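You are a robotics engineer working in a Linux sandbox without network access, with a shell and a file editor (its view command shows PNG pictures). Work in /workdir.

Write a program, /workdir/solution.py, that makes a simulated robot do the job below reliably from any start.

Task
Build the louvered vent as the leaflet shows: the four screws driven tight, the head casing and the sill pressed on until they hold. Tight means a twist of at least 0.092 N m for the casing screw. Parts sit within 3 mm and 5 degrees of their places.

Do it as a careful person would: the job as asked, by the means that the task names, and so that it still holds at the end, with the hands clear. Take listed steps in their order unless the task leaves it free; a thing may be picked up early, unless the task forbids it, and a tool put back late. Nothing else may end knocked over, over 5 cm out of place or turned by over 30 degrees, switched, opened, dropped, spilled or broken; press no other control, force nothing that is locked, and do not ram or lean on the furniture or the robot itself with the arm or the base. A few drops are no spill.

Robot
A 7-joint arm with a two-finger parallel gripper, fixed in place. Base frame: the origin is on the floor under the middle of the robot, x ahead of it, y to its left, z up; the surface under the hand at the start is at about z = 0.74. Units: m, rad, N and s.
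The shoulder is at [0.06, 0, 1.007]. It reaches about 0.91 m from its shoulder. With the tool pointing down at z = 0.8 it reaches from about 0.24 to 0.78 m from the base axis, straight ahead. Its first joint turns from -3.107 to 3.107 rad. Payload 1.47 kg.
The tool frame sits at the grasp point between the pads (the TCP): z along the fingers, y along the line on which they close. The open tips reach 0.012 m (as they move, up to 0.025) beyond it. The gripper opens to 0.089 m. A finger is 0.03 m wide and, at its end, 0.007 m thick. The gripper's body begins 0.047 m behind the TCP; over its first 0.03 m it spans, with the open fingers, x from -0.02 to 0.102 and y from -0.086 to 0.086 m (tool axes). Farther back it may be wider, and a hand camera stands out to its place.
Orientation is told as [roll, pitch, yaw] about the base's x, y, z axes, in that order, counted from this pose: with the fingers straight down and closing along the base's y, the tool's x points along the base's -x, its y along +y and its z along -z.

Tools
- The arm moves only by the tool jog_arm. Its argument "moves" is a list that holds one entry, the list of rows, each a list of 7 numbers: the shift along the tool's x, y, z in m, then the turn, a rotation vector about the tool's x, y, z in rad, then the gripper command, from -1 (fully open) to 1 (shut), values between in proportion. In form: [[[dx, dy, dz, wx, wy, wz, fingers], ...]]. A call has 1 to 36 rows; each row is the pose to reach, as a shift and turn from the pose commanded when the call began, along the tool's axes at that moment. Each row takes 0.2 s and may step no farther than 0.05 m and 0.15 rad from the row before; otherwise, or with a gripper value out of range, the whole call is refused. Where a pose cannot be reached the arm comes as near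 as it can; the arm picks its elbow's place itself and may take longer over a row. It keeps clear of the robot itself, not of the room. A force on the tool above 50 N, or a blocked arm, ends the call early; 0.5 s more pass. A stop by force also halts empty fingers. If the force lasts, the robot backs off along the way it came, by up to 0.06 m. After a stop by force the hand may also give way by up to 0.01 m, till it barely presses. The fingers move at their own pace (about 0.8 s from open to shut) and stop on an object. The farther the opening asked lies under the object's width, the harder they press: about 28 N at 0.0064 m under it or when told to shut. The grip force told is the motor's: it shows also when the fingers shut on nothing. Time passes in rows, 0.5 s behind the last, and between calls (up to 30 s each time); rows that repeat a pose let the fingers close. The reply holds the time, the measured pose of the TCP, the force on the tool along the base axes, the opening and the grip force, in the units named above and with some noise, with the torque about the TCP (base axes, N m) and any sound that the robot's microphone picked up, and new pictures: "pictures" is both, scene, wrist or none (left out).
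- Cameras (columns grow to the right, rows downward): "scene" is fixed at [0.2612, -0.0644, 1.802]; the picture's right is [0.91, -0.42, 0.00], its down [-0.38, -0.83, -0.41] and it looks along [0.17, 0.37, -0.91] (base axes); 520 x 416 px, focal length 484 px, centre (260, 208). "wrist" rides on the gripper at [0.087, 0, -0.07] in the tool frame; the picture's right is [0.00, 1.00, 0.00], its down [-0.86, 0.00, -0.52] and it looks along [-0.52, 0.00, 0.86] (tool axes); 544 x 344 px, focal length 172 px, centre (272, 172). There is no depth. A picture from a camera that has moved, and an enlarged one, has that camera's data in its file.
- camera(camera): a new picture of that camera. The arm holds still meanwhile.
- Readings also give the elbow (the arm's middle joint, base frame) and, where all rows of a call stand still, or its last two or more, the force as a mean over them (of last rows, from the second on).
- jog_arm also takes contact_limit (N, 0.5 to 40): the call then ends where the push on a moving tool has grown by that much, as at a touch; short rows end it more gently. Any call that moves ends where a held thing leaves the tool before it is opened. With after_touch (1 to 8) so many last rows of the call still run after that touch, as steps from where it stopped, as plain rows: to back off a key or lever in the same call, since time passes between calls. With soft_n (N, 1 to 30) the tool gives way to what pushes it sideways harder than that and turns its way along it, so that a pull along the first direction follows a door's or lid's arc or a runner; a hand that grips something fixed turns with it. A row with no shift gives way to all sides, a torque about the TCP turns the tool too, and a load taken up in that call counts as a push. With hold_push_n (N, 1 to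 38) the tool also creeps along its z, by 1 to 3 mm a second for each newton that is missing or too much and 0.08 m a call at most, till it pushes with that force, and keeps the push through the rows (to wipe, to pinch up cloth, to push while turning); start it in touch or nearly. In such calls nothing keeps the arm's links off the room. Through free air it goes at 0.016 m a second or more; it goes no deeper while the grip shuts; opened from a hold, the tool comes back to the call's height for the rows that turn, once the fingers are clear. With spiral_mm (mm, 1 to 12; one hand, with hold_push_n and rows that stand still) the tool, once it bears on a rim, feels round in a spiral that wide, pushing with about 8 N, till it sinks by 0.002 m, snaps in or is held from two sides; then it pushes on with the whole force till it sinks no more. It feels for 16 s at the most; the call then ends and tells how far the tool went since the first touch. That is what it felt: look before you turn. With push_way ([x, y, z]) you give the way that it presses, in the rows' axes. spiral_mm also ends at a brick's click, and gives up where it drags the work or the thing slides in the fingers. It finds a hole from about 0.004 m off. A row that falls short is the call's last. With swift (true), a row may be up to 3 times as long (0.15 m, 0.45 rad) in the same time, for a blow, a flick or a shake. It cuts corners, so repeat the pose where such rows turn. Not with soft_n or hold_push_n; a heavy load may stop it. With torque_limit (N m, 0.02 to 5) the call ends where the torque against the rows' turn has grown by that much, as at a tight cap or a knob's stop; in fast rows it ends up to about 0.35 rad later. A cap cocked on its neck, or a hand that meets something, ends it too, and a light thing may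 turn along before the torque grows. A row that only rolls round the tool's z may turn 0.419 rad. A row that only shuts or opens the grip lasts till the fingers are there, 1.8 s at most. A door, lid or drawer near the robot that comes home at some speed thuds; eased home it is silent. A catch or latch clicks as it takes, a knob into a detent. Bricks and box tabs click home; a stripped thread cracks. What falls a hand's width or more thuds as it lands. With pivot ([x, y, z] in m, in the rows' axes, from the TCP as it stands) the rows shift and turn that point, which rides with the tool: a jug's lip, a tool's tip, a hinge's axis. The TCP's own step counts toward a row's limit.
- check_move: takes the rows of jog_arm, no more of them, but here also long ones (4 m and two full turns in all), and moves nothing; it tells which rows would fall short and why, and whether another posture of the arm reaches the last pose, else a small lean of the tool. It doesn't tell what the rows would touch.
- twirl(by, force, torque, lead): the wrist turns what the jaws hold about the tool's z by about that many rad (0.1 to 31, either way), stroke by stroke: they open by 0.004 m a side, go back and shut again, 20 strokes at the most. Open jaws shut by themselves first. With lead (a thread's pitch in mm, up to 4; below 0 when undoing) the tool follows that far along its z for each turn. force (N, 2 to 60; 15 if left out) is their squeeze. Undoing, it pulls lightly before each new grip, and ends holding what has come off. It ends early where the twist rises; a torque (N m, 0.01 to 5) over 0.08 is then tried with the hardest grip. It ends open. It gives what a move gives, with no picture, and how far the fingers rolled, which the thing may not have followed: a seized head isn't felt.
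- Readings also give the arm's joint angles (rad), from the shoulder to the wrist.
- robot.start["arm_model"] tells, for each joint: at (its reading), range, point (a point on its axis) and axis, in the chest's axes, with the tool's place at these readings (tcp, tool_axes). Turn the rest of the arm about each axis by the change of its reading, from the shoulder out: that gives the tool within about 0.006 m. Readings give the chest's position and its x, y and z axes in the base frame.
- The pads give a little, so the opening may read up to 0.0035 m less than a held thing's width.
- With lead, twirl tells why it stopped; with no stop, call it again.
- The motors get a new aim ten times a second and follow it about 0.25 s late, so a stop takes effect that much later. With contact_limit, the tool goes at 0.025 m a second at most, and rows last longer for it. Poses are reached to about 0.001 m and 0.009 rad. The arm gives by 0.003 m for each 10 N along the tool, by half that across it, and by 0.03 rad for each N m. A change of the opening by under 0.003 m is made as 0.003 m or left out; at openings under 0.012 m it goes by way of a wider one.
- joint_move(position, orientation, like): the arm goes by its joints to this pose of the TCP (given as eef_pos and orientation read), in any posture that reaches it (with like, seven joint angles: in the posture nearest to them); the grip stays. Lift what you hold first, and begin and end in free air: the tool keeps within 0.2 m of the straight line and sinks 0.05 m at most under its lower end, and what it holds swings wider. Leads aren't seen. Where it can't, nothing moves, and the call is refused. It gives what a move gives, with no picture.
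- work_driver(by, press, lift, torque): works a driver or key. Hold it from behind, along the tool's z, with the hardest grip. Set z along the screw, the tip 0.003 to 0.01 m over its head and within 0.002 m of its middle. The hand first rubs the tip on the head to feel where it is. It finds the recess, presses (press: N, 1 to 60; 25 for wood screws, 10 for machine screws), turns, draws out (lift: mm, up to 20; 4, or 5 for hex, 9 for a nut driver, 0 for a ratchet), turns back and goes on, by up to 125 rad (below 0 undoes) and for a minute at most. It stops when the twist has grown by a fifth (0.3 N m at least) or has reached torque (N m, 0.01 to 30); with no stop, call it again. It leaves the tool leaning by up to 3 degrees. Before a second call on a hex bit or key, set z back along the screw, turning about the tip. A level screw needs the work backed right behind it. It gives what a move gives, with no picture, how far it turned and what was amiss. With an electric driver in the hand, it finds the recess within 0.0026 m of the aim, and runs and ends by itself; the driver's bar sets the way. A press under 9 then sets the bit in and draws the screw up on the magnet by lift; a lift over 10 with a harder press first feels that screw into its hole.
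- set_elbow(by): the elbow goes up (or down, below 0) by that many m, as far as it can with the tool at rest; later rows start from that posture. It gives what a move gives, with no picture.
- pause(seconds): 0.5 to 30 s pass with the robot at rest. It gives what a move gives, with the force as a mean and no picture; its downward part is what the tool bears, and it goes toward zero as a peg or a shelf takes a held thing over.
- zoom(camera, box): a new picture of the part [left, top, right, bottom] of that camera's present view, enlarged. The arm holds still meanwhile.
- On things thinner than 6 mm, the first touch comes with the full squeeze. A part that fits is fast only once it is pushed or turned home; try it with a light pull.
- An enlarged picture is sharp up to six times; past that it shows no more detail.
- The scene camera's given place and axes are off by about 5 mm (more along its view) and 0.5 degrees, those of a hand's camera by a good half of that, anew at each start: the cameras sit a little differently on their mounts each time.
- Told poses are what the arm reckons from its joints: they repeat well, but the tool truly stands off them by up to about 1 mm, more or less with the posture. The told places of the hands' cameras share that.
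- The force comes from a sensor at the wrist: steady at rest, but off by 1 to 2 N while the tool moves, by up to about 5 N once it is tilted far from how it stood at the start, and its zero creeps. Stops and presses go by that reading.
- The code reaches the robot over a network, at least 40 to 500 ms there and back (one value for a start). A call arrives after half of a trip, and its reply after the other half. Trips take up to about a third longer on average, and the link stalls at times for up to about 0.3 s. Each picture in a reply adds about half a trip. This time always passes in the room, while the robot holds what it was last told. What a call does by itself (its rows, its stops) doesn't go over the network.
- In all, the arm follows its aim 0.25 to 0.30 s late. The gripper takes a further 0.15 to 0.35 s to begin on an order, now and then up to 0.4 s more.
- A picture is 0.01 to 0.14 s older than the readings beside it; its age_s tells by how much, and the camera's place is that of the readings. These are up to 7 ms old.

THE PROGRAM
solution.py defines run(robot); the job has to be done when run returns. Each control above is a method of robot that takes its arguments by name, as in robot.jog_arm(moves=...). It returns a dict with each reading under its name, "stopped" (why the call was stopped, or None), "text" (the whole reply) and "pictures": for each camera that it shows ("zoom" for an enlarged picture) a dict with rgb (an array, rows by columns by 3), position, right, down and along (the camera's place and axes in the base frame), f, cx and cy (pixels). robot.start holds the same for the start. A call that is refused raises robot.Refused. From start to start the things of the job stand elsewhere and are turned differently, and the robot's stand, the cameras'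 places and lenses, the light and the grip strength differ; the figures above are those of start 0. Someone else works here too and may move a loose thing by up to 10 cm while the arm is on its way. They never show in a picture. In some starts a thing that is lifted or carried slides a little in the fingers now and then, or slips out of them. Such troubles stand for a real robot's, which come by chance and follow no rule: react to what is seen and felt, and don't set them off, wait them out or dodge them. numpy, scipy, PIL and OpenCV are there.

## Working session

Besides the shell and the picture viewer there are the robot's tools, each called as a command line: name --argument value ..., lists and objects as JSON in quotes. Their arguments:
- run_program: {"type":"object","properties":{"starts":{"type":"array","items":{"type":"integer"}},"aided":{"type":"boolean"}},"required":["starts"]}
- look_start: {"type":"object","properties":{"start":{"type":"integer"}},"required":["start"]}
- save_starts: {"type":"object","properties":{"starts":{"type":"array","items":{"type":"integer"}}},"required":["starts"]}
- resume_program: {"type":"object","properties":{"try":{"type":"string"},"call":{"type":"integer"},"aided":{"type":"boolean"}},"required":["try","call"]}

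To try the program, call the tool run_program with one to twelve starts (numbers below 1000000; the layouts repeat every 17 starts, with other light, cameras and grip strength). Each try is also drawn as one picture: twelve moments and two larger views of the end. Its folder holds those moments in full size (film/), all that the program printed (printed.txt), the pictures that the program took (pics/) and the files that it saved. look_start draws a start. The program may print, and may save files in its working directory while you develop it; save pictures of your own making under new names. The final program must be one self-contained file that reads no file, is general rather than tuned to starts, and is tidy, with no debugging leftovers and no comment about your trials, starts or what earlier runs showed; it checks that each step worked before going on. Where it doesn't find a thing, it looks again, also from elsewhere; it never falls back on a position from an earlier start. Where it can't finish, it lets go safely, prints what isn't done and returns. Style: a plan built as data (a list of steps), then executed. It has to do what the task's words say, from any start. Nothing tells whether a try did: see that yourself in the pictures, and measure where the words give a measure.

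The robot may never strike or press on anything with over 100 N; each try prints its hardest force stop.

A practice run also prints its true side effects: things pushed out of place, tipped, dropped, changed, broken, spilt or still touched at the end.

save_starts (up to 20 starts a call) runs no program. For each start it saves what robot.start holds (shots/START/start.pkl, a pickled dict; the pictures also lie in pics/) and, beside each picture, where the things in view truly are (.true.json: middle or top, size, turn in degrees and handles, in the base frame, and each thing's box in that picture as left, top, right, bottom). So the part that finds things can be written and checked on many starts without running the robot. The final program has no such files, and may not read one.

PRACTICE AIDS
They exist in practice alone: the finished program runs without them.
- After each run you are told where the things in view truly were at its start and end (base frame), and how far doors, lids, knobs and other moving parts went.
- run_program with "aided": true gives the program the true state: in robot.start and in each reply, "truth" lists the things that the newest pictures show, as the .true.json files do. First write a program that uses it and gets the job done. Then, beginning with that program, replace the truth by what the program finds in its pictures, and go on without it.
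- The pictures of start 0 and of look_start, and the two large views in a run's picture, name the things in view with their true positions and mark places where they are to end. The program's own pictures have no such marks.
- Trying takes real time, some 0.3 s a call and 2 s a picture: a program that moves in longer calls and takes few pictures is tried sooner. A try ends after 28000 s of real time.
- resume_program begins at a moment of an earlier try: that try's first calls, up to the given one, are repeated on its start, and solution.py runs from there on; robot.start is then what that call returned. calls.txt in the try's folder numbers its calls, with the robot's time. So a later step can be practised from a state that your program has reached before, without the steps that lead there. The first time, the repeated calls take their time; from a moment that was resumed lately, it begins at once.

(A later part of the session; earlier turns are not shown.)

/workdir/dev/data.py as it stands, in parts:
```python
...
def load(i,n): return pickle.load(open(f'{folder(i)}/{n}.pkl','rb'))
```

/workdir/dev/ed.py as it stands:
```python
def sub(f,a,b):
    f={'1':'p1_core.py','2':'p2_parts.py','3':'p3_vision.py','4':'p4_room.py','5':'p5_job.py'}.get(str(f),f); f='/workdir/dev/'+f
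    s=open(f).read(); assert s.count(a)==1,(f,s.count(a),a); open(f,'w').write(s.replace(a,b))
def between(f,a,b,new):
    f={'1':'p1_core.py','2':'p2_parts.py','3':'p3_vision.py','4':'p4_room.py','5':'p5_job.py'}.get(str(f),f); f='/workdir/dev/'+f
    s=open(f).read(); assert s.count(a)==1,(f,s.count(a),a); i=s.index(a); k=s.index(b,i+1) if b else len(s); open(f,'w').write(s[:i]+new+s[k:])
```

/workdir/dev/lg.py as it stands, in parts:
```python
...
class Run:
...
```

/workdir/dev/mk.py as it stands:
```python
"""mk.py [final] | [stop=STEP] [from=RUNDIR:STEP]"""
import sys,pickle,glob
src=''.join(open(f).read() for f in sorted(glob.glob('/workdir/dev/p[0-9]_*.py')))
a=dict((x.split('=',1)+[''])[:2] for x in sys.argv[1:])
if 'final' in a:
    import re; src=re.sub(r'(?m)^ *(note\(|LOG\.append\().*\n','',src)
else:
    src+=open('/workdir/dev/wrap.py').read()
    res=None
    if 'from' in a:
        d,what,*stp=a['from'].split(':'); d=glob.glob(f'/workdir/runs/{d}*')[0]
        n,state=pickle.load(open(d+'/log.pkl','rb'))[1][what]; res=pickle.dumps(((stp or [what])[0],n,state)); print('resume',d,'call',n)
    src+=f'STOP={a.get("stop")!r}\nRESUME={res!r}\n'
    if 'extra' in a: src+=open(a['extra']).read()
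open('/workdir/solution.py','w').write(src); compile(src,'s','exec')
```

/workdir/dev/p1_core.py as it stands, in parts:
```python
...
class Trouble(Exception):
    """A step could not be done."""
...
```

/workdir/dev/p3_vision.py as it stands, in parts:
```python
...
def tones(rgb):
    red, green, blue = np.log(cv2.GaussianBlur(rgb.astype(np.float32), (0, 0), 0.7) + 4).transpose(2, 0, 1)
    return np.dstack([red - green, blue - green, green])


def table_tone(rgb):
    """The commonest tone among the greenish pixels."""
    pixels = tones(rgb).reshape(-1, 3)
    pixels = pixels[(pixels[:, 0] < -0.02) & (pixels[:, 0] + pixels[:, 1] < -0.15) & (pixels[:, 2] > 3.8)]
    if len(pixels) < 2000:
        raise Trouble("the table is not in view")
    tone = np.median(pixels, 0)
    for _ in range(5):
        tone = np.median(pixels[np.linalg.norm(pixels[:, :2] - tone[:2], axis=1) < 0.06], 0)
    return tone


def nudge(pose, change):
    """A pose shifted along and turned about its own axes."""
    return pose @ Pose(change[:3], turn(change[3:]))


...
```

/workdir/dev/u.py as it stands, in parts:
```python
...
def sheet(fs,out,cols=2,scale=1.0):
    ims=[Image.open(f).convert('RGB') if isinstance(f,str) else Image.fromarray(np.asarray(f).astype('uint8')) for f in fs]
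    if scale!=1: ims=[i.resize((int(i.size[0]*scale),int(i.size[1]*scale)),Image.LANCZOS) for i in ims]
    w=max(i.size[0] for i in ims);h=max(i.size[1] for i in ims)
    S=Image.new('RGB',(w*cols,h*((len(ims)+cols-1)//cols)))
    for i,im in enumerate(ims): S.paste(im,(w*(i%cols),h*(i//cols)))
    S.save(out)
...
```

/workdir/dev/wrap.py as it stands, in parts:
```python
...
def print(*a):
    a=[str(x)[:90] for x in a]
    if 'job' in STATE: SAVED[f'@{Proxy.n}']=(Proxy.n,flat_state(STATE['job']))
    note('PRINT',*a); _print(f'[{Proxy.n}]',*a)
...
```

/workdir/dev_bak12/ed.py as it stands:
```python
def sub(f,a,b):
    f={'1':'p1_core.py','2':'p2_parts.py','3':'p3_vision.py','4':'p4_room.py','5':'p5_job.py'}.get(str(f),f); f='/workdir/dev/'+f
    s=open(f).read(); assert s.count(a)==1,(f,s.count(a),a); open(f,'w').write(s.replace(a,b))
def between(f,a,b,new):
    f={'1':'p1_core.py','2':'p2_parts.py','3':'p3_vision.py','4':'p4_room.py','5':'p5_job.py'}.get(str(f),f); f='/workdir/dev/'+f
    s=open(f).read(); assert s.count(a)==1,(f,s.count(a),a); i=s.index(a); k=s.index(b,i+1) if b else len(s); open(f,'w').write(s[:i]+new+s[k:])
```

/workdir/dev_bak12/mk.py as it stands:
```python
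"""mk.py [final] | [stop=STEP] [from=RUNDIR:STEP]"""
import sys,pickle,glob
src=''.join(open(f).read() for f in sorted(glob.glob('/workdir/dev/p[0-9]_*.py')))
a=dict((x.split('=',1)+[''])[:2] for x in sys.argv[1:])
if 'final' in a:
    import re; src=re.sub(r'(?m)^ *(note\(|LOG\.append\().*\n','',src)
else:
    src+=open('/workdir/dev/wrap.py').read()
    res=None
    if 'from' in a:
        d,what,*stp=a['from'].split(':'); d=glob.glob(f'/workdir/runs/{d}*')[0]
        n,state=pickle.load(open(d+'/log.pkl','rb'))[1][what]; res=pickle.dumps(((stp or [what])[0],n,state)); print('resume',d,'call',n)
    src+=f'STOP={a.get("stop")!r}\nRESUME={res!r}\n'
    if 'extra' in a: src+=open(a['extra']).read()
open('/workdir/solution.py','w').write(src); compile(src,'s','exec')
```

run_program --starts '[186,187,188,189,190,191,192,193,194,195,196,197]'

```text
start 186: the program ran to its end; ended at 1236 s after 636 calls; force stops 0; side effects: none; picture: runs/121_start186/film.png
truly, at the start (base frame, m): louver slat middle [0.161, 0.515, 0.774], turned 45.0 degrees; louver slat middle [0.181, 0.535, 0.774], turned 45.0 degrees; louver slat middle [0.201, 0.554, 0.774], turned 45.0 degrees; louver slat middle [0.221, 0.574, 0.774], turned 45.0 degrees; louver slat middle [0.241, 0.594, 0.774], turned 45.0 degrees; louver slat middle [0.26, 0.614, 0.774], turned 45.0 degrees; louver slat middle [0.28, 0.634, 0.774], turned 45.0 degrees; louver slat middle [0.3, 0.653, 0.774], turned 45.0 degrees; louver slat middle [0.32, 0.673, 0.774], turned 45.0 degrees; side casing middle [0.312, 0.304, 0.746], turned -49.0 degrees; side casing middle [0.354, 0.383, 0.746], turned -45.0 degrees; head casing middle [0.582, 0.163, 0.755], turned -44.0 degrees; dark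 sill middle [0.643, 0.089, 0.753], turned -56.0 degrees; casing screw middle [0.719, 0.017, 0.743], turned -17.0 degrees; casing screw middle [0.521, 0.254, 0.743], turned -92.0 degrees; casing screw middle [0.473, 0.14, 0.743], turned -105.0 degrees
truly, at the end (base frame, m): louver slat middle [0.42, 0.508, 0.767], turned -45.0 degrees; louver slat middle [0.578, 0.349, 0.767], turned -45.0 degrees; louver slat middle [0.558, 0.369, 0.767], turned -45.0 degrees; louver slat middle [0.539, 0.389, 0.767], turned -45.0 degrees; louver slat middle [0.519, 0.409, 0.767], turned -45.0 degrees; louver slat middle [0.499, 0.428, 0.767], turned -45.0 degrees; louver slat middle [0.479, 0.448, 0.767], turned -45.0 degrees; louver slat middle [0.46, 0.468, 0.767], turned -45.0 degrees; louver slat middle [0.44, 0.488, 0.767], turned -45.0 degrees; side casing middle [0.446, 0.376, 0.796], turned 135.0 degrees; side casing middle [0.552, 0.481, 0.796], turned 135.0 degrees; head casing middle [0.616, 0.311, 0.805], turned -45.0 degrees; dark sill middle [0.389, 0.538, 0.804], turned -45.0 degrees; vent frame middle [0.499, 0.428, 0.769], turned -45.0 degrees; vent leaflet middle [0.677, 0.589, 0.873], turned -57.0 degrees; electric cross screwdriver middle [0.803, 0.284, 0.899], turned -84.0 degrees
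[323] stand screw 2: the screw slipped out of the fingers
[636] The vent is built.

start 187: the program ran to its end; ended at 1263 s after 614 calls; force stops 0; side effects: none; picture: runs/121_start187/film.png
truly, at the start (base frame, m): louver slat middle [0.126, 0.55, 0.774], turned 45.0 degrees; louver slat middle [0.146, 0.57, 0.774], turned 45.0 degrees; louver slat middle [0.166, 0.59, 0.774], turned 45.0 degrees; louver slat middle [0.185, 0.609, 0.774], turned 45.0 degrees; louver slat middle [0.205, 0.629, 0.774], turned 45.0 degrees; louver slat middle [0.225, 0.649, 0.774], turned 45.0 degrees; louver slat middle [0.245, 0.669, 0.774], turned 45.0 degrees; louver slat middle [0.265, 0.689, 0.774], turned 45.0 degrees; louver slat middle [0.284, 0.708, 0.774], turned 45.0 degrees; side casing middle [0.297, 0.303, 0.746], turned -45.0 degrees; side casing middle [0.331, 0.399, 0.746], turned 135.0 degrees; head casing middle [0.563, 0.205, 0.755], turned -46.0 degrees; dark sill middle [0.608, 0.11, 0.753], turned 138.0 degrees
truly, at the end (base frame, m): louver slat middle [0.383, 0.542, 0.767], turned -45.0 degrees; louver slat middle [0.542, 0.385, 0.767], turned -45.0 degrees; louver slat middle [0.522, 0.404, 0.767], turned -45.0 degrees; louver slat middle [0.503, 0.424, 0.767], turned -45.0 degrees; louver slat middle [0.483, 0.444, 0.767], turned -45.0 degrees; louver slat middle [0.463, 0.463, 0.767], turned -45.0 degrees; louver slat middle [0.443, 0.484, 0.767], turned -45.0 degrees; louver slat middle [0.423, 0.503, 0.767], turned -45.0 degrees; louver slat middle [0.403, 0.523, 0.767], turned -45.0 degrees; side casing middle [0.411, 0.411, 0.796], turned -45.0 degrees; side casing middle [0.515, 0.516, 0.796], turned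 135.0 degrees; head casing middle [0.58, 0.347, 0.805], turned -45.0 degrees; dark sill middle [0.353, 0.573, 0.804], turned 135.0 degrees; vent frame middle [0.463, 0.463, 0.769], turned -45.0 degrees; electric cross screwdriver middle [0.752, 0.337, 0.899], turned -27.0 degrees; vent leaflet middle [0.569, 0.7, 0.873], turned -46.0 degrees
truly, parts that move: way bar (green end pushed in: it drives in; red: o slides from -5 (shut) to 5 (open) mm: 5 at the start, 5 to 5 on the way, 5 at the end; electric cross screwdriver shaft turns from 0 (shut) to 360 (open) degrees: -1876.5 at the start, -7441.4 to -1876.5 on the way, -7441.4 at the end
[296] stand screw 1: the fingers missed the screw
[614] The vent is built.

start 188: the program ran to its end; ended at 1024 s after 620 calls; force stops 0; side effects: none; picture: runs/121_start188/film.png
truly, at the start (base frame, m): louver slat middle [0.055, 0.55, 0.774], turned 45.0 degrees; louver slat middle [0.075, 0.57, 0.774], turned 45.0 degrees; louver slat middle [0.095, 0.59, 0.774], turned 45.0 degrees; louver slat middle [0.115, 0.61, 0.774], turned 45.0 degrees; louver slat middle [0.134, 0.629, 0.774], turned 45.0 degrees; louver slat middle [0.154, 0.649, 0.774], turned 45.0 degrees; louver slat middle [0.174, 0.669, 0.774], turned 45.0 degrees; louver slat middle [0.194, 0.689, 0.774], turned 45.0 degrees; louver slat middle [0.214, 0.708, 0.774], turned 45.0 degrees; side casing middle [0.229, 0.303, 0.746], turned -43.0 degrees; side casing middle [0.344, 0.324, 0.746], turned 136.0 degrees; head casing middle [0.478, 0.186, 0.755], turned -44.0 degrees; dark sill middle [0.77, 0.156, 0.753], turned -14.0 degrees; casing screw middle [0.351, 0.155, 0.743], turned -99.0 degrees; electric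 cross screwdriver middle [0.613, 0.307, 0.899], turned -24.0 degrees; cross screwdriver middle [0.69, 0.274, 0.841], turned -24.0 degrees
truly, at the end (base frame, m): louver slat middle [0.313, 0.543, 0.767], turned -45.0 degrees; louver slat middle [0.472, 0.385, 0.767], turned -45.0 degrees; louver slat middle [0.452, 0.405, 0.767], turned -45.0 degrees; louver slat middle [0.432, 0.424, 0.767], turned -45.0 degrees; louver slat middle [0.412, 0.444, 0.767], turned -45.0 degrees; louver slat middle [0.392, 0.463, 0.767], turned -45.0 degrees; louver slat middle [0.373, 0.484, 0.767], turned -45.0 degrees; louver slat middle [0.353, 0.503, 0.767], turned -45.0 degrees; louver slat middle [0.333, 0.523, 0.767], turned -45.0 degrees; side casing middle [0.445, 0.516, 0.796], turned 135.0 degrees; side casing middle [0.34, 0.411, 0.796], turned -45.0 degrees; head casing middle [0.51, 0.347, 0.805], turned -45.0 degrees; dark sill middle [0.282, 0.573, 0.804], turned -45.0 degrees; vent frame middle [0.392, 0.463, 0.769], turned -45.0 degrees; electric cross screwdriver middle [0.615, 0.309, 0.899], turned -24.0 degrees; way bar (green end pushed in: it drives in; red: o middle [0.612, 0.304, 0.849], slid to 0.005 (shut -0.005, open 0.005)
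truly, parts that move: way bar (green end pushed in: it drives in; red: o slides from -5 (shut) to 5 (open) mm: 5 at the start, 5 to 5 on the way, 5 at the end; electric cross screwdriver shaft turns from 0 (shut) to 360 (open) degrees: 0.2 at the start, -7501.3 to 0.2 on the way, -7501.3 at the end
[620] The vent is built.

start 189: the program ran to its end; ended at 1286 s after 615 calls; force stops 0; side effects: none; picture: runs/121_start189/film.png
truly, at the start (base frame, m): louver slat middle [0.197, 0.479, 0.774], turned 45.0 degrees; louver slat middle [0.216, 0.499, 0.774], turned 45.0 degrees; louver slat middle [0.236, 0.519, 0.774], turned 45.0 degrees; louver slat middle [0.256, 0.539, 0.774], turned 45.0 degrees; louver slat middle [0.276, 0.559, 0.774], turned 45.0 degrees; louver slat middle [0.296, 0.578, 0.774], turned 45.0 degrees; louver slat middle [0.315, 0.598, 0.774], turned 45.0 degrees; louver slat middle [0.335, 0.618, 0.774], turned 45.0 degrees; louver slat middle [0.355, 0.638, 0.774], turned 45.0 degrees; side casing middle [0.376, 0.235, 0.746], turned -45.0 degrees; side casing middle [0.365, 0.328, 0.746], turned -50.0 degrees; head casing middle [0.704, 0.172, 0.755], turned -45.0 degrees; dark sill middle [0.744, 0.078, 0.753], turned -50.0 degrees; casing screw middle [0.512, 0.176, 0.743], turned -58.0 degrees; vent frame middle [0.534, 0.392, 0.769], turned -45.0 degrees
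truly, at the end (base frame, m): louver slat middle [0.455, 0.472, 0.767], turned -45.0 degrees; louver slat middle [0.613, 0.314, 0.767], turned -45.0 degrees; louver slat middle [0.593, 0.333, 0.767], turned -45.0 degrees; louver slat middle [0.573, 0.353, 0.767], turned -45.0 degrees; louver slat middle [0.554, 0.373, 0.767], turned -45.0 degrees; louver slat middle [0.534, 0.393, 0.767], turned -45.0 degrees; louver slat middle [0.514, 0.413, 0.767], turned -45.0 degrees; louver slat middle [0.495, 0.433, 0.767], turned -45.0 degrees; louver slat middle [0.475, 0.453, 0.767], turned -45.0 degrees; side casing middle [0.586, 0.445, 0.796], turned 135.0 degrees; side casing middle [0.482, 0.341, 0.796], turned -45.0 degrees; head casing middle [0.651, 0.276, 0.805], turned -45.0 degrees; dark sill middle [0.424, 0.503, 0.804], turned -45.0 degrees; vent frame middle [0.534, 0.393, 0.769], turned -45.0 degrees; vent leaflet middle [0.633, 0.612, 0.873], turned -43.0 degrees; electric cross screwdriver middle [0.851, 0.285, 0.899], turned -19.0 degrees
truly, parts that move: way bar (green end pushed in: it drives in; red: o slides from -5 (shut) to 5 (open) mm: 5 at the start, 5 to 5 on the way, 5 at the end; electric cross screwdriver shaft turns from 0 (shut) to 360 (open) degrees: -0.1 at the start, -5605 to -0.1 on the way, -5604.9 at the end
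[615] The vent is built.

start 190: the program ran to its end; ended at 1023 s after 611 calls; force stops 0; side effects: none; picture: runs/121_start190/film.png
truly, at the start (base frame, m): louver slat middle [0.197, 0.409, 0.774], turned 45.0 degrees; louver slat middle [0.216, 0.428, 0.774], turned 45.0 degrees; louver slat middle [0.236, 0.448, 0.774], turned 45.0 degrees; louver slat middle [0.256, 0.468, 0.774], turned 45.0 degrees; louver slat middle [0.276, 0.488, 0.774], turned 45.0 degrees; louver slat middle [0.296, 0.508, 0.774], turned 45.0 degrees; louver slat middle [0.315, 0.527, 0.774], turned 45.0 degrees; louver slat middle [0.335, 0.547, 0.774], turned 45.0 degrees; louver slat middle [0.355, 0.567, 0.774], turned 45.0 degrees; side casing middle [0.298, 0.242, 0.746], turned -41.0 degrees; side casing middle [0.408, 0.248, 0.746], turned -44.0 degrees; head casing middle [0.598, 0.069, 0.755], turned -34.0 degrees; dark sill middle [0.7, 0.01, 0.753], turned -43.0 degrees; electric cross screwdriver middle [0.795, 0.176, 0.899], turned -50.0 degrees; way bar (green end pushed in: it drives in; red: o middle [0.791, 0.173, 0.848], slid to 0.005 (shut -0.005, open 0.005); cross screwdriver middle [0.85, 0.113, 0.841], turned -50.0 degrees
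truly, at the end (base frame, m): louver slat middle [0.455, 0.401, 0.767], turned -45.0 degrees; louver slat middle [0.614, 0.243, 0.767], turned -45.0 degrees; louver slat middle [0.594, 0.263, 0.767], turned -45.0 degrees; louver slat middle [0.574, 0.282, 0.767], turned -45.0 degrees; louver slat middle [0.554, 0.303, 0.767], turned -45.0 degrees; louver slat middle [0.535, 0.322, 0.767], turned -45.0 degrees; louver slat middle [0.515, 0.342, 0.767], turned -45.0 degrees; louver slat middle [0.495, 0.362, 0.767], turned -45.0 degrees; louver slat middle [0.475, 0.381, 0.767], turned -45.0 degrees; side casing middle [0.587, 0.374, 0.796], turned 135.0 degrees; side casing middle [0.482, 0.269, 0.796], turned -45.0 degrees; head casing middle [0.651, 0.205, 0.805], turned -45.0 degrees; dark sill middle [0.424, 0.432, 0.804], turned -45.0 degrees; vent frame middle [0.534, 0.322, 0.769], turned -45.0 degrees; electric cross screwdriver middle [0.798, 0.178, 0.899], turned -50.0 degrees; vent leaflet middle [0.654, 0.519, 0.873], turned -50.0 degrees
truly, parts that move: way bar (green end pushed in: it drives in; red: o slides from -5 (shut) to 5 (open) mm: 5 at the start, 5 to 5 on the way, 5 at the end; electric cross screwdriver shaft turns from 0 (shut) to 360 (open) degrees: -0.2 at the start, -7587.3 to -0.2 on the way, -7587.3 at the end
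[314] stand screw 2: the screw slipped out of the fingers
[611] The vent is built.

start 191: the program ran to its end; ended at 49 s after 33 calls; force stops 0; side effects: none; picture: runs/121_start191/film.png
truly, at the start (base frame, m): louver slat middle [0.126, 0.409, 0.774], turned 45.0 degrees; louver slat middle [0.146, 0.429, 0.774], turned 45.0 degrees; louver slat middle [0.165, 0.448, 0.774], turned 45.0 degrees; louver slat middle [0.185, 0.468, 0.774], turned 45.0 degrees; louver slat middle [0.205, 0.488, 0.774], turned 45.0 degrees; louver slat middle [0.225, 0.508, 0.774], turned 45.0 degrees; louver slat middle [0.245, 0.528, 0.774], turned 45.0 degrees; louver slat middle [0.264, 0.547, 0.774], turned 45.0 degrees; louver slat middle [0.284, 0.567, 0.774], turned 45.0 degrees; side casing middle [0.31, 0.173, 0.746], turned -39.0 degrees; side casing middle [0.379, 0.218, 0.746], turned -45.0 degrees; head casing middle [0.54, 0.049, 0.755], turned 116.0 degrees; dark sill middle [0.633, -0.005, 0.753], turned -37.0 degrees
truly, at the end (base frame, m): louver slat middle [0.126, 0.409, 0.774], turned 45.0 degrees; louver slat middle [0.146, 0.429, 0.774], turned 45.0 degrees; louver slat middle [0.165, 0.448, 0.774], turned 45.0 degrees; louver slat middle [0.185, 0.468, 0.774], turned 45.0 degrees; louver slat middle [0.205, 0.488, 0.774], turned 45.0 degrees; louver slat middle [0.225, 0.508, 0.774], turned 45.0 degrees; louver slat middle [0.245, 0.528, 0.774], turned 45.0 degrees; louver slat middle [0.264, 0.547, 0.774], turned 45.0 degrees; louver slat middle [0.284, 0.567, 0.774], turned 45.0 degrees; side casing middle [0.31, 0.173, 0.746], turned -39.0 degrees; side casing middle [0.379, 0.218, 0.746], turned -45.0 degrees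; head casing middle [0.54, 0.049, 0.755], turned 116.0 degrees; dark sill middle [0.633, -0.005, 0.753], turned -37.0 degrees
truly, parts that move: way bar (green end pushed in: it drives in; red: o slides from -5 (shut) to 5 (open) mm: 5 at the start, 5 to 5 on the way, 5 at the end
[4] find the frame: the table is not in view
[7] find the frame: the table is not in view
[10] find the frame: the table is not in view
[13] find the frame: the table is not in view
[16] find the frame: the table is not in view
[19] find the frame: the table is not in view
[22] find the frame: the table is not in view
[25] find the frame: the table is not in view
[28] find the frame: the table is not in view
[31] find the frame: the table is not in view
[33] Not done: find the frame, find the drivers, measure the frame, find the slats, slat 1, slat 2, measu

start 192: the program ran to its end; ended at 1207 s after 671 calls; force stops 0; side effects: none; picture: runs/121_start192/film.png
truly, at the start (base frame, m): louver slat middle [0.161, 0.444, 0.774], turned 45.0 degrees; louver slat middle [0.181, 0.464, 0.774], turned 45.0 degrees; louver slat middle [0.201, 0.484, 0.774], turned 45.0 degrees; louver slat middle [0.221, 0.503, 0.774], turned 45.0 degrees; louver slat middle [0.241, 0.523, 0.774], turned 45.0 degrees; louver slat middle [0.26, 0.543, 0.774], turned 45.0 degrees; louver slat middle [0.28, 0.563, 0.774], turned 45.0 degrees; louver slat middle [0.3, 0.583, 0.774], turned 45.0 degrees; louver slat middle [0.32, 0.602, 0.774], turned 45.0 degrees; side casing middle [0.328, 0.215, 0.746], turned -47.0 degrees; side casing middle [0.345, 0.295, 0.746], turned -48.0 degrees; head casing middle [0.591, 0.105, 0.755], turned -45.0 degrees; dark sill middle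 [0.695, 0.054, 0.753], turned -45.0 degrees; vent frame middle [0.499, 0.357, 0.769], turned -45.0 degrees; vent leaflet middle [0.619, 0.549, 0.873], turned -41.0 degrees
truly, at the end (base frame, m): louver slat middle [0.42, 0.436, 0.767], turned -45.0 degrees; louver slat middle [0.579, 0.279, 0.767], turned -45.0 degrees; louver slat middle [0.558, 0.298, 0.767], turned -45.0 degrees; louver slat middle [0.539, 0.318, 0.767], turned -45.0 degrees; louver slat middle [0.519, 0.338, 0.767], turned -45.0 degrees; louver slat middle [0.499, 0.357, 0.767], turned -45.0 degrees; louver slat middle [0.48, 0.377, 0.767], turned -45.0 degrees; louver slat middle [0.459, 0.397, 0.767], turned -45.0 degrees; louver slat middle [0.44, 0.417, 0.767], turned -45.0 degrees; side casing middle [0.447, 0.305, 0.796], turned -45.0 degrees; side casing middle [0.551, 0.41, 0.796], turned 135.0 degrees; head casing middle [0.616, 0.24, 0.805], turned -45.0 degrees; dark sill middle [0.389, 0.467, 0.804], turned 135.0 degrees; vent frame middle [0.499, 0.357, 0.769], turned -45.0 degrees; vent leaflet middle [0.619, 0.549, 0.873], turned -41.0 degrees; electric cross screwdriver middle [0.784, 0.248, 0.899], turned -46.0 degrees
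truly, parts that move: way bar (green end pushed in: it drives in; red: o slides from -5 (shut) to 5 (open) mm: 5 at the start, 5 to 5 on the way, 5 at the end; electric cross screwdriver shaft turns from 0 (shut) to 360 (open) degrees: -0 at the start, -7522.5 to -0 on the way, -7522.3 at the end
[296] stand screw 1: the screw is no longer seen where it was
[602] sill: the sill slipped out of the fingers
[671] The vent is built.

start 193: the program ran to its end; ended at 1081 s after 593 calls; force stops 0; side effects: none; picture: runs/121_start193/film.png
truly, at the start (base frame, m): louver slat middle [0.091, 0.515, 0.774], turned 45.0 degrees; louver slat middle [0.11, 0.535, 0.774], turned 45.0 degrees; louver slat middle [0.13, 0.554, 0.774], turned 45.0 degrees; louver slat middle [0.15, 0.574, 0.774], turned 45.0 degrees; louver slat middle [0.17, 0.594, 0.774], turned 45.0 degrees; louver slat middle [0.19, 0.614, 0.774], turned 45.0 degrees; louver slat middle [0.209, 0.634, 0.774], turned 45.0 degrees; louver slat middle [0.229, 0.653, 0.774], turned 45.0 degrees; louver slat middle [0.249, 0.673, 0.774], turned 45.0 degrees; side casing middle [0.197, 0.334, 0.746], turned -47.0 degrees; side casing middle [0.365, 0.277, 0.746], turned -50.0 degrees; head casing middle [0.54, 0.151, 0.755], turned -43.0 degrees; dark sill middle [0.56, 0.09, 0.753], turned -46.0 degrees
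truly, at the end (base frame, m): louver slat middle [0.349, 0.507, 0.767], turned -45.0 degrees; louver slat middle [0.507, 0.349, 0.767], turned -45.0 degrees; louver slat middle [0.488, 0.369, 0.767], turned -45.0 degrees; louver slat middle [0.468, 0.388, 0.767], turned -45.0 degrees; louver slat middle [0.448, 0.408, 0.767], turned -45.0 degrees; louver slat middle [0.429, 0.428, 0.767], turned -45.0 degrees; louver slat middle [0.408, 0.448, 0.767], turned -45.0 degrees; louver slat middle [0.389, 0.468, 0.767], turned -45.0 degrees; louver slat middle [0.369, 0.487, 0.767], turned -45.0 degrees; side casing middle [0.376, 0.375, 0.796], turned -45.0 degrees; side casing middle [0.481, 0.48, 0.796], turned -45.0 degrees; head casing middle [0.545, 0.311, 0.805], turned -45.0 degrees; dark sill middle [0.318, 0.538, 0.804], turned -45.0 degrees; vent frame middle [0.429, 0.428, 0.769], turned -45.0 degrees; electric cross screwdriver middle [0.704, 0.298, 0.899], turned -23.0 degrees; vent leaflet middle [0.576, 0.615, 0.873], turned -35.0 degrees
truly, parts that move: way bar (green end pushed in: it drives in; red: o slides from -5 (shut) to 5 (open) mm: 5 at the start, 5 to 5 on the way, 5 at the end; electric cross screwdriver shaft turns from 0 (shut) to 360 (open) degrees: 0 at the start, -7592.9 to 0 on the way, -7592.9 at the end
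[321] stand screw 2: the fingers missed the screw
[593] The vent is built.

start 194: the program ran to its end; ended at 1121 s after 619 calls; force stops 0; side effects: none; picture: runs/121_start194/film.png
truly, at the start (base frame, m): louver slat middle [0.126, 0.409, 0.774], turned 45.0 degrees; louver slat middle [0.146, 0.428, 0.774], turned 45.0 degrees; louver slat middle [0.166, 0.448, 0.774], turned 45.0 degrees; louver slat middle [0.185, 0.468, 0.774], turned 45.0 degrees; louver slat middle [0.205, 0.488, 0.774], turned 45.0 degrees; louver slat middle [0.225, 0.508, 0.774], turned 45.0 degrees; louver slat middle [0.245, 0.527, 0.774], turned 45.0 degrees; louver slat middle [0.265, 0.547, 0.774], turned 45.0 degrees; louver slat middle [0.284, 0.567, 0.774], turned 45.0 degrees; side casing middle [0.306, 0.164, 0.746], turned -45.0 degrees; side casing middle [0.34, 0.254, 0.746], turned -48.0 degrees; head casing middle [0.555, 0.053, 0.755], turned -45.0 degrees; dark sill middle [0.654, 0.06, 0.753], turned -47.0 degrees; vent frame middle [0.463, 0.322, 0.769], turned -45.0 degrees
truly, at the end (base frame, m): louver slat middle [0.384, 0.401, 0.767], turned 135.0 degrees; louver slat middle [0.543, 0.242, 0.767], turned -45.0 degrees; louver slat middle [0.523, 0.263, 0.767], turned -45.0 degrees; louver slat middle [0.503, 0.282, 0.767], turned -45.0 degrees; louver slat middle [0.484, 0.302, 0.767], turned -45.0 degrees; louver slat middle [0.463, 0.321, 0.767], turned -45.0 degrees; louver slat middle [0.444, 0.341, 0.767], turned -45.0 degrees; louver slat middle [0.424, 0.362, 0.767], turned -45.0 degrees; louver slat middle [0.405, 0.382, 0.767], turned -45.0 degrees; side casing middle [0.516, 0.374, 0.796], turned 135.0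 degrees; side casing middle [0.412, 0.269, 0.796], turned 135.0 degrees; head casing middle [0.581, 0.205, 0.805], turned -45.0 degrees; dark sill middle [0.354, 0.432, 0.804], turned -45.0 degrees; vent frame middle [0.464, 0.322, 0.769], turned -45.0 degrees; electric cross screwdriver middle [0.773, 0.226, 0.899], turned -35.0 degrees; way bar (green end pushed in: it drives in; red: o middle [0.771, 0.223, 0.848], slid to 0.005 (shut -0.005, open 0.005)
truly, parts that move: way bar (green end pushed in: it drives in; red: o slides from -5 (shut) to 5 (open) mm: 5 at the start, 5 to 5 on the way, 5 at the end; electric cross screwdriver shaft turns from 0 (shut) to 360 (open) degrees: -13.4 at the start, -7553.2 to -13.4 on the way, -7553.2 at the end
[330] stand screw 2: the fingers missed the screw
[619] The vent is built.

start 195: the program ran to its end; ended at 966 s after 575 calls; force stops 0; side effects: none; picture: runs/121_start195/film.png
truly, at the start (base frame, m): louver slat middle [0.428, 0.45, 0.774], turned 0.0 degrees; louver slat middle [0.456, 0.45, 0.774], turned 0.0 degrees; louver slat middle [0.484, 0.45, 0.774], turned 0.0 degrees; louver slat middle [0.512, 0.45, 0.774], turned 0.0 degrees; louver slat middle [0.54, 0.45, 0.774], turned 0.0 degrees; louver slat middle [0.568, 0.45, 0.774], turned 0.0 degrees; louver slat middle [0.596, 0.45, 0.774], turned 0.0 degrees; louver slat middle [0.624, 0.45, 0.774], turned 0.0 degrees; louver slat middle [0.652, 0.45, 0.774], turned 0.0 degrees; side casing middle [0.366, 0.27, 0.746], turned 92.0 degrees; side casing middle [0.45, 0.17, 0.746], turned -99.0 degrees; head casing middle [0.515, -0.089, 0.755], turned -100.0 degrees; dark sill middle [0.381, -0.256, 0.753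], turned 11.0 degrees; casing screw middle [0.461, -0.223, 0.743], turned 162.0 degrees; casing screw middle [0.411, -0.003, 0.743], turned 147.0 degrees; casing screw middle [0.656, -0.347, 0.743], turned 16.0 degrees
truly, at the end (base frame, m): louver slat middle [0.605, 0.263, 0.767], turned -90.0 degrees; louver slat middle [0.606, 0.039, 0.767], turned -90.0 degrees; louver slat middle [0.606, 0.067, 0.767], turned -90.0 degrees; louver slat middle [0.606, 0.095, 0.767], turned -90.0 degrees; louver slat middle [0.606, 0.123, 0.767], turned -90.0 degrees; louver slat middle [0.606, 0.151, 0.767], turned -90.0 degrees; louver slat middle [0.606, 0.179, 0.767], turned -90.0 degrees; louver slat middle [0.606, 0.207, 0.767], turned -90.0 degrees; louver slat middle [0.606, 0.235, 0.767], turned -90.0 degrees; side casing middle [0.531, 0.15, 0.796], turned -90.0 degrees; side casing middle [0.68, 0.151, 0.796], turned 90.0 degrees; head casing middle [0.606, -0.015, 0.805], turned -90.0 degrees; dark sill middle [0.606, 0.306, 0.804], turned 90.0 degrees; vent frame middle [0.606, 0.15, 0.769], turned -90.0 degrees; electric cross screwdriver middle [0.76, -0.165, 0.899], turned -117.0 degrees; vent leaflet middle [0.885, 0.19, 0.873], turned -83.0 degrees
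truly, parts that move: way bar (green end pushed in: it drives in; red: o slides from -5 (shut) to 5 (open) mm: 5 at the start, 5 to 5 on the way, 5 at the end; electric cross screwdriver shaft turns from 0 (shut) to 360 (open) degrees: -3790.1 at the start, -7524.9 to -3790.1 on the way, -7524.9 at the end
[575] The vent is built.

start 196: the program ran to its end; ended at 1081 s after 598 calls; force stops 0; side effects: none; picture: runs/121_start196/film.png
truly, at the start (base frame, m): louver slat middle [0.378, 0.15, 0.774], turned 0.0 degrees; louver slat middle [0.406, 0.15, 0.774], turned 0.0 degrees; louver slat middle [0.434, 0.15, 0.774], turned 0.0 degrees; louver slat middle [0.462, 0.15, 0.774], turned 0.0 degrees; louver slat middle [0.49, 0.15, 0.774], turned 0.0 degrees; louver slat middle [0.518, 0.15, 0.774], turned 0.0 degrees; louver slat middle [0.546, 0.15, 0.774], turned 0.0 degrees; louver slat middle [0.574, 0.15, 0.774], turned 0.0 degrees; louver slat middle [0.602, 0.15, 0.774], turned 0.0 degrees; side casing middle [0.346, -0.115, 0.746], turned -91.0 degrees; side casing middle [0.409, -0.129, 0.746], turned -87.0 degrees; head casing middle [0.43, -0.404, 0.755], turned -90.0 degrees; dark sill middle [0.402, -0.501, 0.753], turned 92.0 degrees; casing screw middle [0.348, -0.312, 0.743], turned -171.0 degrees; vent frame middle [0.555, -0.15, 0.769], turned -90.0 degrees; electric cross screwdriver middle [0.618, -0.418, 0.899], turned -88.0 degrees
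truly, at the end (base frame, m): louver slat middle [0.556, -0.038, 0.767], turned 90.0 degrees; louver slat middle [0.556, -0.262, 0.767], turned 90.0 degrees; louver slat middle [0.556, -0.234, 0.767], turned -90.0 degrees; louver slat middle [0.556, -0.206, 0.767], turned -90.0 degrees; louver slat middle [0.556, -0.178, 0.767], turned -90.0 degrees; louver slat middle [0.555, -0.15, 0.767], turned -90.0 degrees; louver slat middle [0.556, -0.122, 0.767], turned -90.0 degrees; louver slat middle [0.556, -0.094, 0.767], turned -90.0 degrees; louver slat middle [0.556, -0.066, 0.767], turned -90.0 degrees; side casing middle [0.629, -0.151, 0.796], turned 90.0 degrees; side casing middle [0.482, -0.151, 0.796], turned -90.0 degrees; head casing middle [0.556, -0.315, 0.805], turned -90.0 degrees; dark sill middle [0.556, 0.006, 0.804], turned 90.0 degrees; vent frame middle [0.556, -0.15, 0.769], turned -90.0 degrees; electric cross screwdriver middle [0.616, -0.42, 0.899], turned -88.0 degrees; vent leaflet middle [0.76, -0.1, 0.873], turned -92.0 degrees
truly, parts that move: way bar (green end pushed in: it drives in; red: o slides from -5 (shut) to 5 (open) mm: 5 at the start, 5 to 5 on the way, 5 at the end; electric cross screwdriver shaft turns from 0 (shut) to 360 (open) degrees: -0 at the start, -7566.2 to -0 on the way, -7566.2 at the end
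[597] The vent is built.

start 197: the program ran to its end; ended at 1069 s after 604 calls; force stops 0; side effects: none; picture: runs/121_start197/film.png
truly, at the start (base frame, m): louver slat middle [0.126, 0.479, 0.774], turned 45.0 degrees; louver slat middle [0.146, 0.499, 0.774], turned 45.0 degrees; louver slat middle [0.166, 0.519, 0.774], turned 45.0 degrees; louver slat middle [0.185, 0.539, 0.774], turned 45.0 degrees; louver slat middle [0.205, 0.559, 0.774], turned 45.0 degrees; louver slat middle [0.225, 0.578, 0.774], turned 45.0 degrees; louver slat middle [0.245, 0.598, 0.774], turned 45.0 degrees; louver slat middle [0.265, 0.618, 0.774], turned 45.0 degrees; louver slat middle [0.284, 0.638, 0.774], turned 45.0 degrees; side casing middle [0.333, 0.217, 0.746], turned -48.0 degrees; side casing middle [0.36, 0.293, 0.746], turned -39.0 degrees; head casing middle [0.551, 0.13, 0.755], turned -66.0 degrees; dark sill middle [0.629, 0.05, 0.753], turned -49.0 degrees; casing screw middle [0.541, -0.053, 0.743], turned -178.0 degrees; vent frame middle [0.463, 0.392, 0.769], turned -45.0 degrees; electric cross screwdriver middle [0.758, 0.249, 0.899], turned -65.0 degrees
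truly, at the end (base frame, m): louver slat middle [0.385, 0.472, 0.767], turned -45.0 degrees; louver slat middle [0.543, 0.314, 0.767], turned -45.0 degrees; louver slat middle [0.523, 0.333, 0.767], turned -45.0 degrees; louver slat middle [0.504, 0.353, 0.767], turned -45.0 degrees; louver slat middle [0.483, 0.373, 0.767], turned -45.0 degrees; louver slat middle [0.464, 0.393, 0.767], turned -45.0 degrees; louver slat middle [0.444, 0.413, 0.767], turned -45.0 degrees; louver slat middle [0.424, 0.432, 0.767], turned -45.0 degrees; louver slat middle [0.405, 0.452, 0.767], turned -45.0 degrees; side casing middle [0.411, 0.34, 0.796], turned -45.0 degrees; side casing middle [0.516, 0.445, 0.796], turned 135.0 degrees; head casing middle [0.581, 0.276, 0.805], turned -45.0 degrees; dark sill middle [0.354, 0.503, 0.804], turned 135.0 degrees; vent frame middle [0.464, 0.392, 0.769], turned -45.0 degrees; electric cross screwdriver middle [0.757, 0.246, 0.899], turned -55.0 degrees; way bar (green end pushed in: it drives in; red: o middle [0.753, 0.245, 0.848], slid to 0.005 (shut -0.005, open 0.005)
truly, parts that move: way bar (green end pushed in: it drives in; red: o slides from -5 (shut) to 5 (open) mm: 5 at the start, 5 to 5 on the way, 5 at the end; electric cross screwdriver shaft turns from 0 (shut) to 360 (open) degrees: -0 at the start, -7636.8 to -0 on the way, -7636.8 at the end
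[299] stand screw 1: the fingers missed the screw
[604] The vent is built.
```

```bash
cd /workdir; ls runs/121_start191/pics | head -8; cat > dev/t92.py <<'E'
__name__='x'; exec(open('/workdir/dev/lg.py').read())
fs=sorted(glob.glob('/workdir/runs/121_start191/pics/*.png'))[:4]
ims=[cv2.resize(np.array(Image.open(f).convert('RGB')),(544,344)) for f in fs]
sheet(ims,'/workdir/pics/a.png',2,1)
for f in fs:
    im=np.array(Image.open(f).convert('RGB')); t=tones(im).reshape(-1,3)
    H,xe,ye=np.histogram2d(t[t[:,2]>3.8,0],t[t[:,2]>3.8,1],bins=np.arange(-0.6,0.6,0.03))
    idx=np.dstack(np.unravel_index(np.argsort(-H.ravel())[:5],H.shape))[0]
    print(f,[(round(xe[i]+.015,2),round(ye[j]+.015,2),int(H[i,j])) for i,j in idx])
import re
T=[]
for d in sorted(glob.glob('/workdir/runs/*/log.pkl')):
    name=d.split('/')[-2]
    if int(name.split('_')[0])<60: continue
    try: l=pickle.load(open(d,'rb'))[0]; e=[e for e in l if e['kind']=='view'][0]; T.append((name,*e['table']))
    except Exception as x: pass
A=np.array([t[1:] for t in T]); np.set_printoptions(precision=3)
print(len(A),np.percentile(A,[0,2,10,50,90,98,100],axis=0)); print(np.sort(A[:,0]+A[:,1])[-12:]); print(np.sort(A[:,0])[-12:])
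E
python3 dev/t92.py; grep -n "table_tone" -B8 -A8 dev/p3_vision.py | sed -n 25,80p
```

```text
000_scene.json
000_scene.png
000_wrist.json
000_wrist.png
005_wrist.json
005_wrist.png
009_wrist.json
009_wrist.png
/workdir/runs/121_start191/pics/000_scene.png [(np.float64(-0.16), np.float64(-0.1), 25688), (np.float64(-0.13), np.float64(-0.1), 22074), (np.float64(0.05), np.float64(-0.16), 20726), (np.float64(-0.01), np.float64(-0.01), 15988), (np.float64(0.02), np.float64(-0.1), 12947)]
/workdir/runs/121_start191/pics/000_wrist.png [(np.float64(0.02), np.float64(-0.19), 22662), (np.float64(0.17), np.float64(-0.16), 12822), (np.float64(0.2), np.float64(-0.22), 8716), (np.float64(-0.01), np.float64(-0.19), 8421), (np.float64(0.17), np.float64(-0.19), 7689)]
/workdir/runs/121_start191/pics/005_wrist.png [(np.float64(0.02), np.float64(-0.19), 25200), (np.float64(0.17), np.float64(-0.19), 13771), (np.float64(0.2), np.float64(-0.22), 10150), (np.float64(0.2), np.float64(-0.25), 9242), (np.float64(0.17), np.float64(-0.16), 7926)]
/workdir/runs/121_start191/pics/009_wrist.png [(np.float64(0.02), np.float64(-0.19), 30383), (np.float64(0.2), np.float64(-0.22), 13745), (np.float64(0.17), np.float64(-0.19), 10451), (np.float64(0.05), np.float64(-0.19), 8159), (np.float64(-0.01), np.float64(-0.19), 7233)]
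177 [[-0.272 -0.246  4.668]
 [-0.221 -0.181  4.745]
 [-0.185 -0.157  4.802]
 [-0.145 -0.112  4.924]
 [-0.104 -0.073  5.096]
 [-0.074 -0.049  5.167]
 [-0.031  0.011  5.351]]
[-0.219 -0.216 -0.216 -0.216 -0.216 -0.215 -0.214 -0.213 -0.209 -0.205 -0.2   -0.181]
[-0.099 -0.098 -0.095 -0.092 -0.088 -0.087 -0.079 -0.078 -0.07  -0.068 -0.065 -0.031]
377-        picture = self.arm.robot.camera(camera="wrist")["pictures"]["wrist"]
378-        if self.table is None:
379:            self.table = table_tone(picture["rgb"][:self.size[1] // 2])
380-        return self._view(picture)
381-
382-    def look(self, points, margin=0.01):
383-        """A picture of some points and a margin round them, as large as it can be."""
384-        told = (self.arm.tool - self.arm.offset) @ self.mount
385-        local = nudge(told, self.errors @ self._levers()).local(np.atleast_2d(points))
386-        depth = np.maximum(local[:, 2:], 0.02)
387-        pixels, rim = self.centre + self.f * local[:, :2] / depth, self.f * margin / depth
```

View /workdir/pics/a.png

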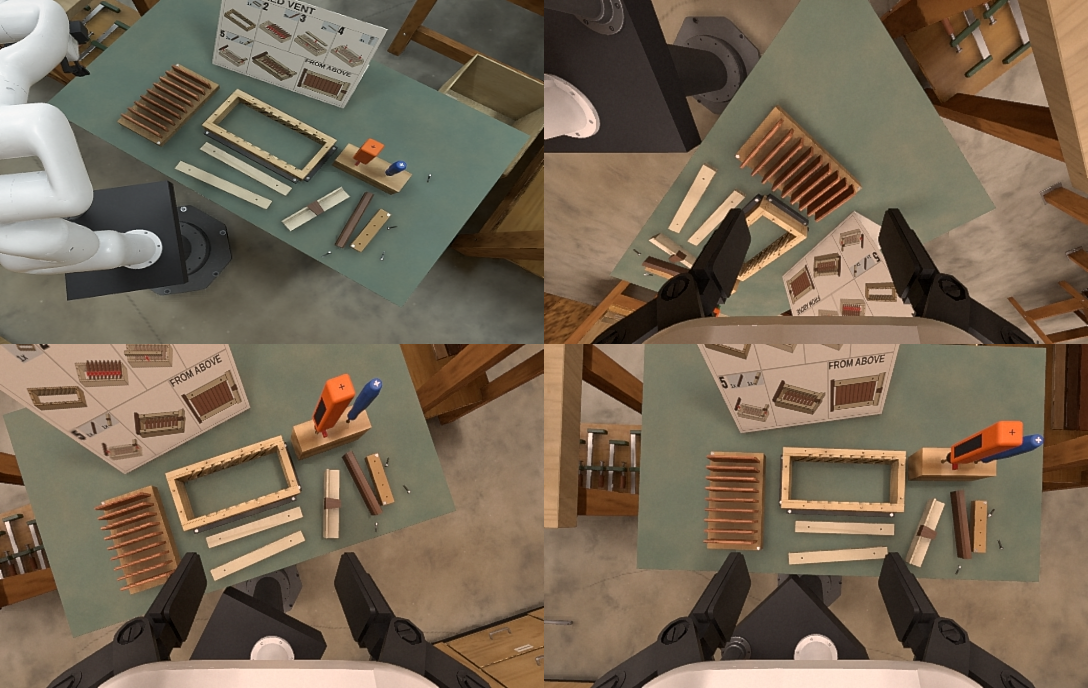

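```bash
cd /workdir/dev; sed -n 340,425p p3_vision.py; cat > t93.py <<'E'
__name__='x'; exec(open('/workdir/dev/lg.py').read())
def tt(rgb):
    pixels = tones(rgb).reshape(-1, 3)
    pixels = pixels[pixels[:, 2] > 3.8]
    tone = np.median(pixels[pixels[:, 0] <= np.percentile(pixels[:, 0], 15)], 0)
    for _ in range(8):
        near=np.linalg.norm(pixels[:, :2] - tone[:2], axis=1) < 0.06
        tone = np.median(pixels[near], 0)
    return tone,near.mean()
np.set_printoptions(precision=3)
R=[]
for d in sorted(glob.glob('/workdir/runs/*/log.pkl')):
    name=d.split('/')[-2]
    if int(name.split('_')[0])<60: continue
    try:
        r=Run(name); n=min(r.views); 
        if n>6: continue
        im=np.array(Image.open(r.file[n]).convert('RGB'))
    except Exception as x: continue
    t,s=tt(im[:172]); R.append((np.abs(t-r.views[n]['table']).max(),s,name))
R.sort(); print(len(R),R[-6:], sorted(x[1] for x in R)[:5])
for f in sorted(glob.glob('/workdir/runs/121_start191/pics/*wrist.png'))[:6]: print(tt(np.array(Image.open(f).convert('RGB'))[:172]))
E
python3 t93.py
```

```text
        arms = np.linalg.norm(self.part.half * (1 - np.eye(3)), axis=1)
        for count, step in zip(np.geomspace(len(centres), 8, 45).astype(int), np.geomspace(0.015, 0.0005, 45)):
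            change = random.normal(size=(len(centres), 16, 6)) * (random.random((len(centres), 16, 6)) < 0.6) * step
            change[:, 0] = 0
            spins = Rotation.from_rotvec(change[..., 3:].reshape(-1, 3) / arms).as_matrix().reshape(-1, 16, 3, 3)
            centres, turns = centres[:, None] + change[..., :3], turns[:, None] @ spins
            places = centres.reshape(-1, 3)
            scores = (self.scores(places, turns.reshape(-1, 3, 3)) - barred(places)).reshape(-1, 16)
            rows = np.argsort(-scores.max(1))[:count]
            centres, turns = centres[rows, scores[rows].argmax(1)], turns[rows, scores[rows].argmax(1)]
        return Pose(centres[0], turns[0]) @ Pose(-self.part.middle), scores.max()


class Eye:
    """The camera on the hand. errors: how far its mount is off in six ways, and the zero of each joint."""

    PLAY = np.array([4 * MM] * 3 + [0.006] * 3 + [0.003] * 7)

    def __init__(self, arm):
        self.arm = arm
        picture = arm.robot.start["pictures"]["wrist"]
        self.mount = arm.tool.inv() @ camera_of(picture)
        self.f, self.centre = picture["f"], np.array([picture["cx"], picture["cy"]])
        self.size = np.array(picture["rgb"].shape[1::-1])
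        self.errors, self.table = np.zeros(len(self.PLAY)), None

    def _levers(self):
        """How each of the errors shifts and turns the camera, in its own axes, as the arm stands now."""
        tool, points, axes = self.arm.model.forward(self.arm.q)
        camera = tool @ self.mount
        return np.r_[np.eye(6), np.c_[np.cross(axes, camera.p - points) @ camera.R, axes @ camera.R]]

    def _view(self, picture):
        hand = [self.arm.tool @ corners for corners in hand_blocks(self.arm.gap)]
        return View(picture, self._levers(), self.errors, self.table, hand)

    def whole(self):
        picture = self.arm.robot.camera(camera="wrist")["pictures"]["wrist"]
        if self.table is None:
            self.table = table_tone(picture["rgb"][:self.size[1] // 2])
        return self._view(picture)

    def look(self, points, margin=0.01):
        """A picture of some points and a margin round them, as large as it can be."""
        told = (self.arm.tool - self.arm.offset) @ self.mount
        local = nudge(told, self.errors @ self._levers()).local(np.atleast_2d(points))
        depth = np.maximum(local[:, 2:], 0.02)
        pixels, rim = self.centre + self.f * local[:, :2] / depth, self.f * margin / depth
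        low, high = np.clip((pixels - rim).min(0), 0, self.size), np.clip((pixels + rim).max(0), 0, self.size)
        half = self.size / 2 * np.clip(((high - low) / self.size).max(), 1 / 6, 0.999)
        middle = np.clip((low + high) / 2, half, self.size - half)
        box = [float(edge) for edge in (*(middle - half), *(middle + half))]
        return self._view(self.arm.robot.zoom(camera="wrist", box=box)["pictures"]["zoom"])

    def aimed(self, target, yaw, slant, distance):
        """The tool's pose for seeing a target, clear of the fingers; the sight slants toward the yaw."""
        sight = np.sin(slant) * heading(yaw) - np.cos(slant) * Z
        axes = axes_from(sight, np.cross(heading(yaw), Z)) @ turn(-8 * DEG * X)
        return Pose(target - distance * sight, axes) @ self.mount.inv()

    @staticmethod
    def locate(sightings, frame):
        """The frame's pose on the table from (view, hole, pixel) sightings, and the worst miss."""
        def misses(values):
            pose = nudge(frame, np.r_[values[:2], 0, 0, 0, values[2]])
            return np.concatenate([(view.project(pose @ hole) - pixel) * view.pixel_size(frame @ hole) / MM
                                   for view, hole, pixel in sightings])

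        answer = least_squares(misses, np.zeros(3), x_scale=0.005)
        return nudge(frame, np.r_[answer.x[:2], 0, 0, 0, answer.x[2]]), np.abs(answer.fun).max() * MM

    def calibrate(self, sightings, frame):
        """Find the errors from (view, hole, pixel) sightings. Gives the frame's pose, and the typical miss."""
        def unpack(values):
            return values[4:], nudge(frame, np.r_[values[:3], 0, 0, values[3]])

        def misses(values):
            errors, pose = unpack(values)
            return np.concatenate([(view.project(pose @ hole, view.corrected(errors)) - pixel)
                                   * view.pixel_size(frame @ hole) / (0.3 * MM)
                                   for view, hole, pixel in sightings] + [errors / self.PLAY])

        answer = least_squares(misses, np.zeros(4 + len(self.PLAY)), loss="soft_l1", x_scale=0.005)
        self.errors, pose = unpack(answer.x)
        self.arm.zeros = self.errors[6:]
        return pose, 0.3 * MM * np.median(np.abs(answer.fun[:-len(self.PLAY)]))
145 [(np.float32(0.00018930435), np.float64(0.44660270702430016), '120_start178'), (np.float32(0.00023078918), np.float64(0.34833045761847403), '069_start63'), (np.float32(0.00040102005), np.float64(0.38819954418840213), '069_start64'), (np.float32(0.00053691864), np.float64(0.4467777385521176), '061_start34'), (np.float32(0.0008869171), np.float64(0.4415396509829909), '121_start195'), (np.float32(0.012381554), np.float64(0.47503734107989226), '121_start188')] [np.float64(0.2769152812816698), np.float64(0.29355641889716455), np.float64(0.30918743228602386), np.float64(0.3169219072444879), np.float64(0.3245860230143138)]
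(array([ 0.012, -0.194,  4.838], dtype=float32), np.float64(0.3311999193670312))
(array([ 0.018, -0.196,  4.801], dtype=float32), np.float64(0.37644029185512895))
(array([ 0.016, -0.195,  4.791], dtype=float32), np.float64(0.44047376406911704))
(array([ 0.019, -0.196,  4.819], dtype=float32), np.float64(0.2800407111457589))
(array([ 0.016, -0.198,  4.672], dtype=float32), np.float64(0.32309879175550815))
(array([ 0.018, -0.195,  4.787], dtype=float32), np.float64(0.2683459426075832))
```

```bash
cd /workdir/dev; grep -n "whole()" p?_*.py wrap.py; cat > e_.py <<'E'
from ed import *
between(3,'def table_tone(rgb):','def nudge(','''def table_tone(rgb):
    """The commonest tone among the least red pixels."""
    pixels = tones(rgb).reshape(-1, 3)
    pixels = pixels[pixels[:, 2] >= np.median(pixels[:, 2]) - 1]
    alike = pixels[:, 0] <= np.percentile(pixels[:, 0], 15)
    for _ in range(8):
        tone = np.median(pixels[alike], 0)
        alike = np.linalg.norm(pixels[:, :2] - tone[:2], axis=1) < 0.06
    if alike.mean() < 0.12:
        raise Trouble("the table is not in view")
    return tone


''')
sub(3,'''        picture = self.arm.robot.camera(camera="wrist")["pictures"]["wrist"]
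        if self.table is None:
            self.table = table_tone(picture["rgb"][:self.size[1] // 2])
''','''        """The whole picture, from which the table's tone is also learnt."""
        picture = self.arm.robot.camera(camera="wrist")["pictures"]["wrist"]
        self.table = table_tone(picture["rgb"][:self.size[1] // 2])
''')
E
python3 e_.py; sed -n 8,35p p3_vision.py; sed -i 's/t,s=tt(im\[:172\])/t,s=table_tone(im[:172]),0/' t93.py; python3 t93.py | head -1 | cut -c1-400; python3 mk.py
```

```text
p5_job.py:75:        score, frame = self.eye.whole().search(FRAME.faces, spot, 0.5, 4 * MM)[0]

def tones(rgb):
    red, green, blue = np.log(cv2.GaussianBlur(rgb.astype(np.float32), (0, 0), 0.7) + 4).transpose(2, 0, 1)
    return np.dstack([red - green, blue - green, green])


def table_tone(rgb):
    """The commonest tone among the least red pixels."""
    pixels = tones(rgb).reshape(-1, 3)
    pixels = pixels[pixels[:, 2] >= np.median(pixels[:, 2]) - 1]
    alike = pixels[:, 0] <= np.percentile(pixels[:, 0], 15)
    for _ in range(8):
        tone = np.median(pixels[alike], 0)
        alike = np.linalg.norm(pixels[:, :2] - tone[:2], axis=1) < 0.06
    if alike.mean() < 0.12:
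        raise Trouble("the table is not in view")
    return tone


def nudge(pose, change):
    """A pose shifted along and turned about its own axes."""
    return pose @ Pose(change[:3], turn(change[3:]))


class View:
    """A picture, with the means to find things in it."""

    def __init__(self, picture, levers, errors, table, hand):
145 [(np.float32(0.00018930435), 0, '120_start178'), (np.float32(0.00022983551), 0, '069_start63'), (np.float32(0.00040102005), 0, '069_start64'), (np.float32(0.00053691864), 0, '061_start34'), (np.float32(0.0008869171), 0, '121_start195'), (np.float32(0.012381554), 0, '121_start188')] [0, 0, 0, 0, 0]
```

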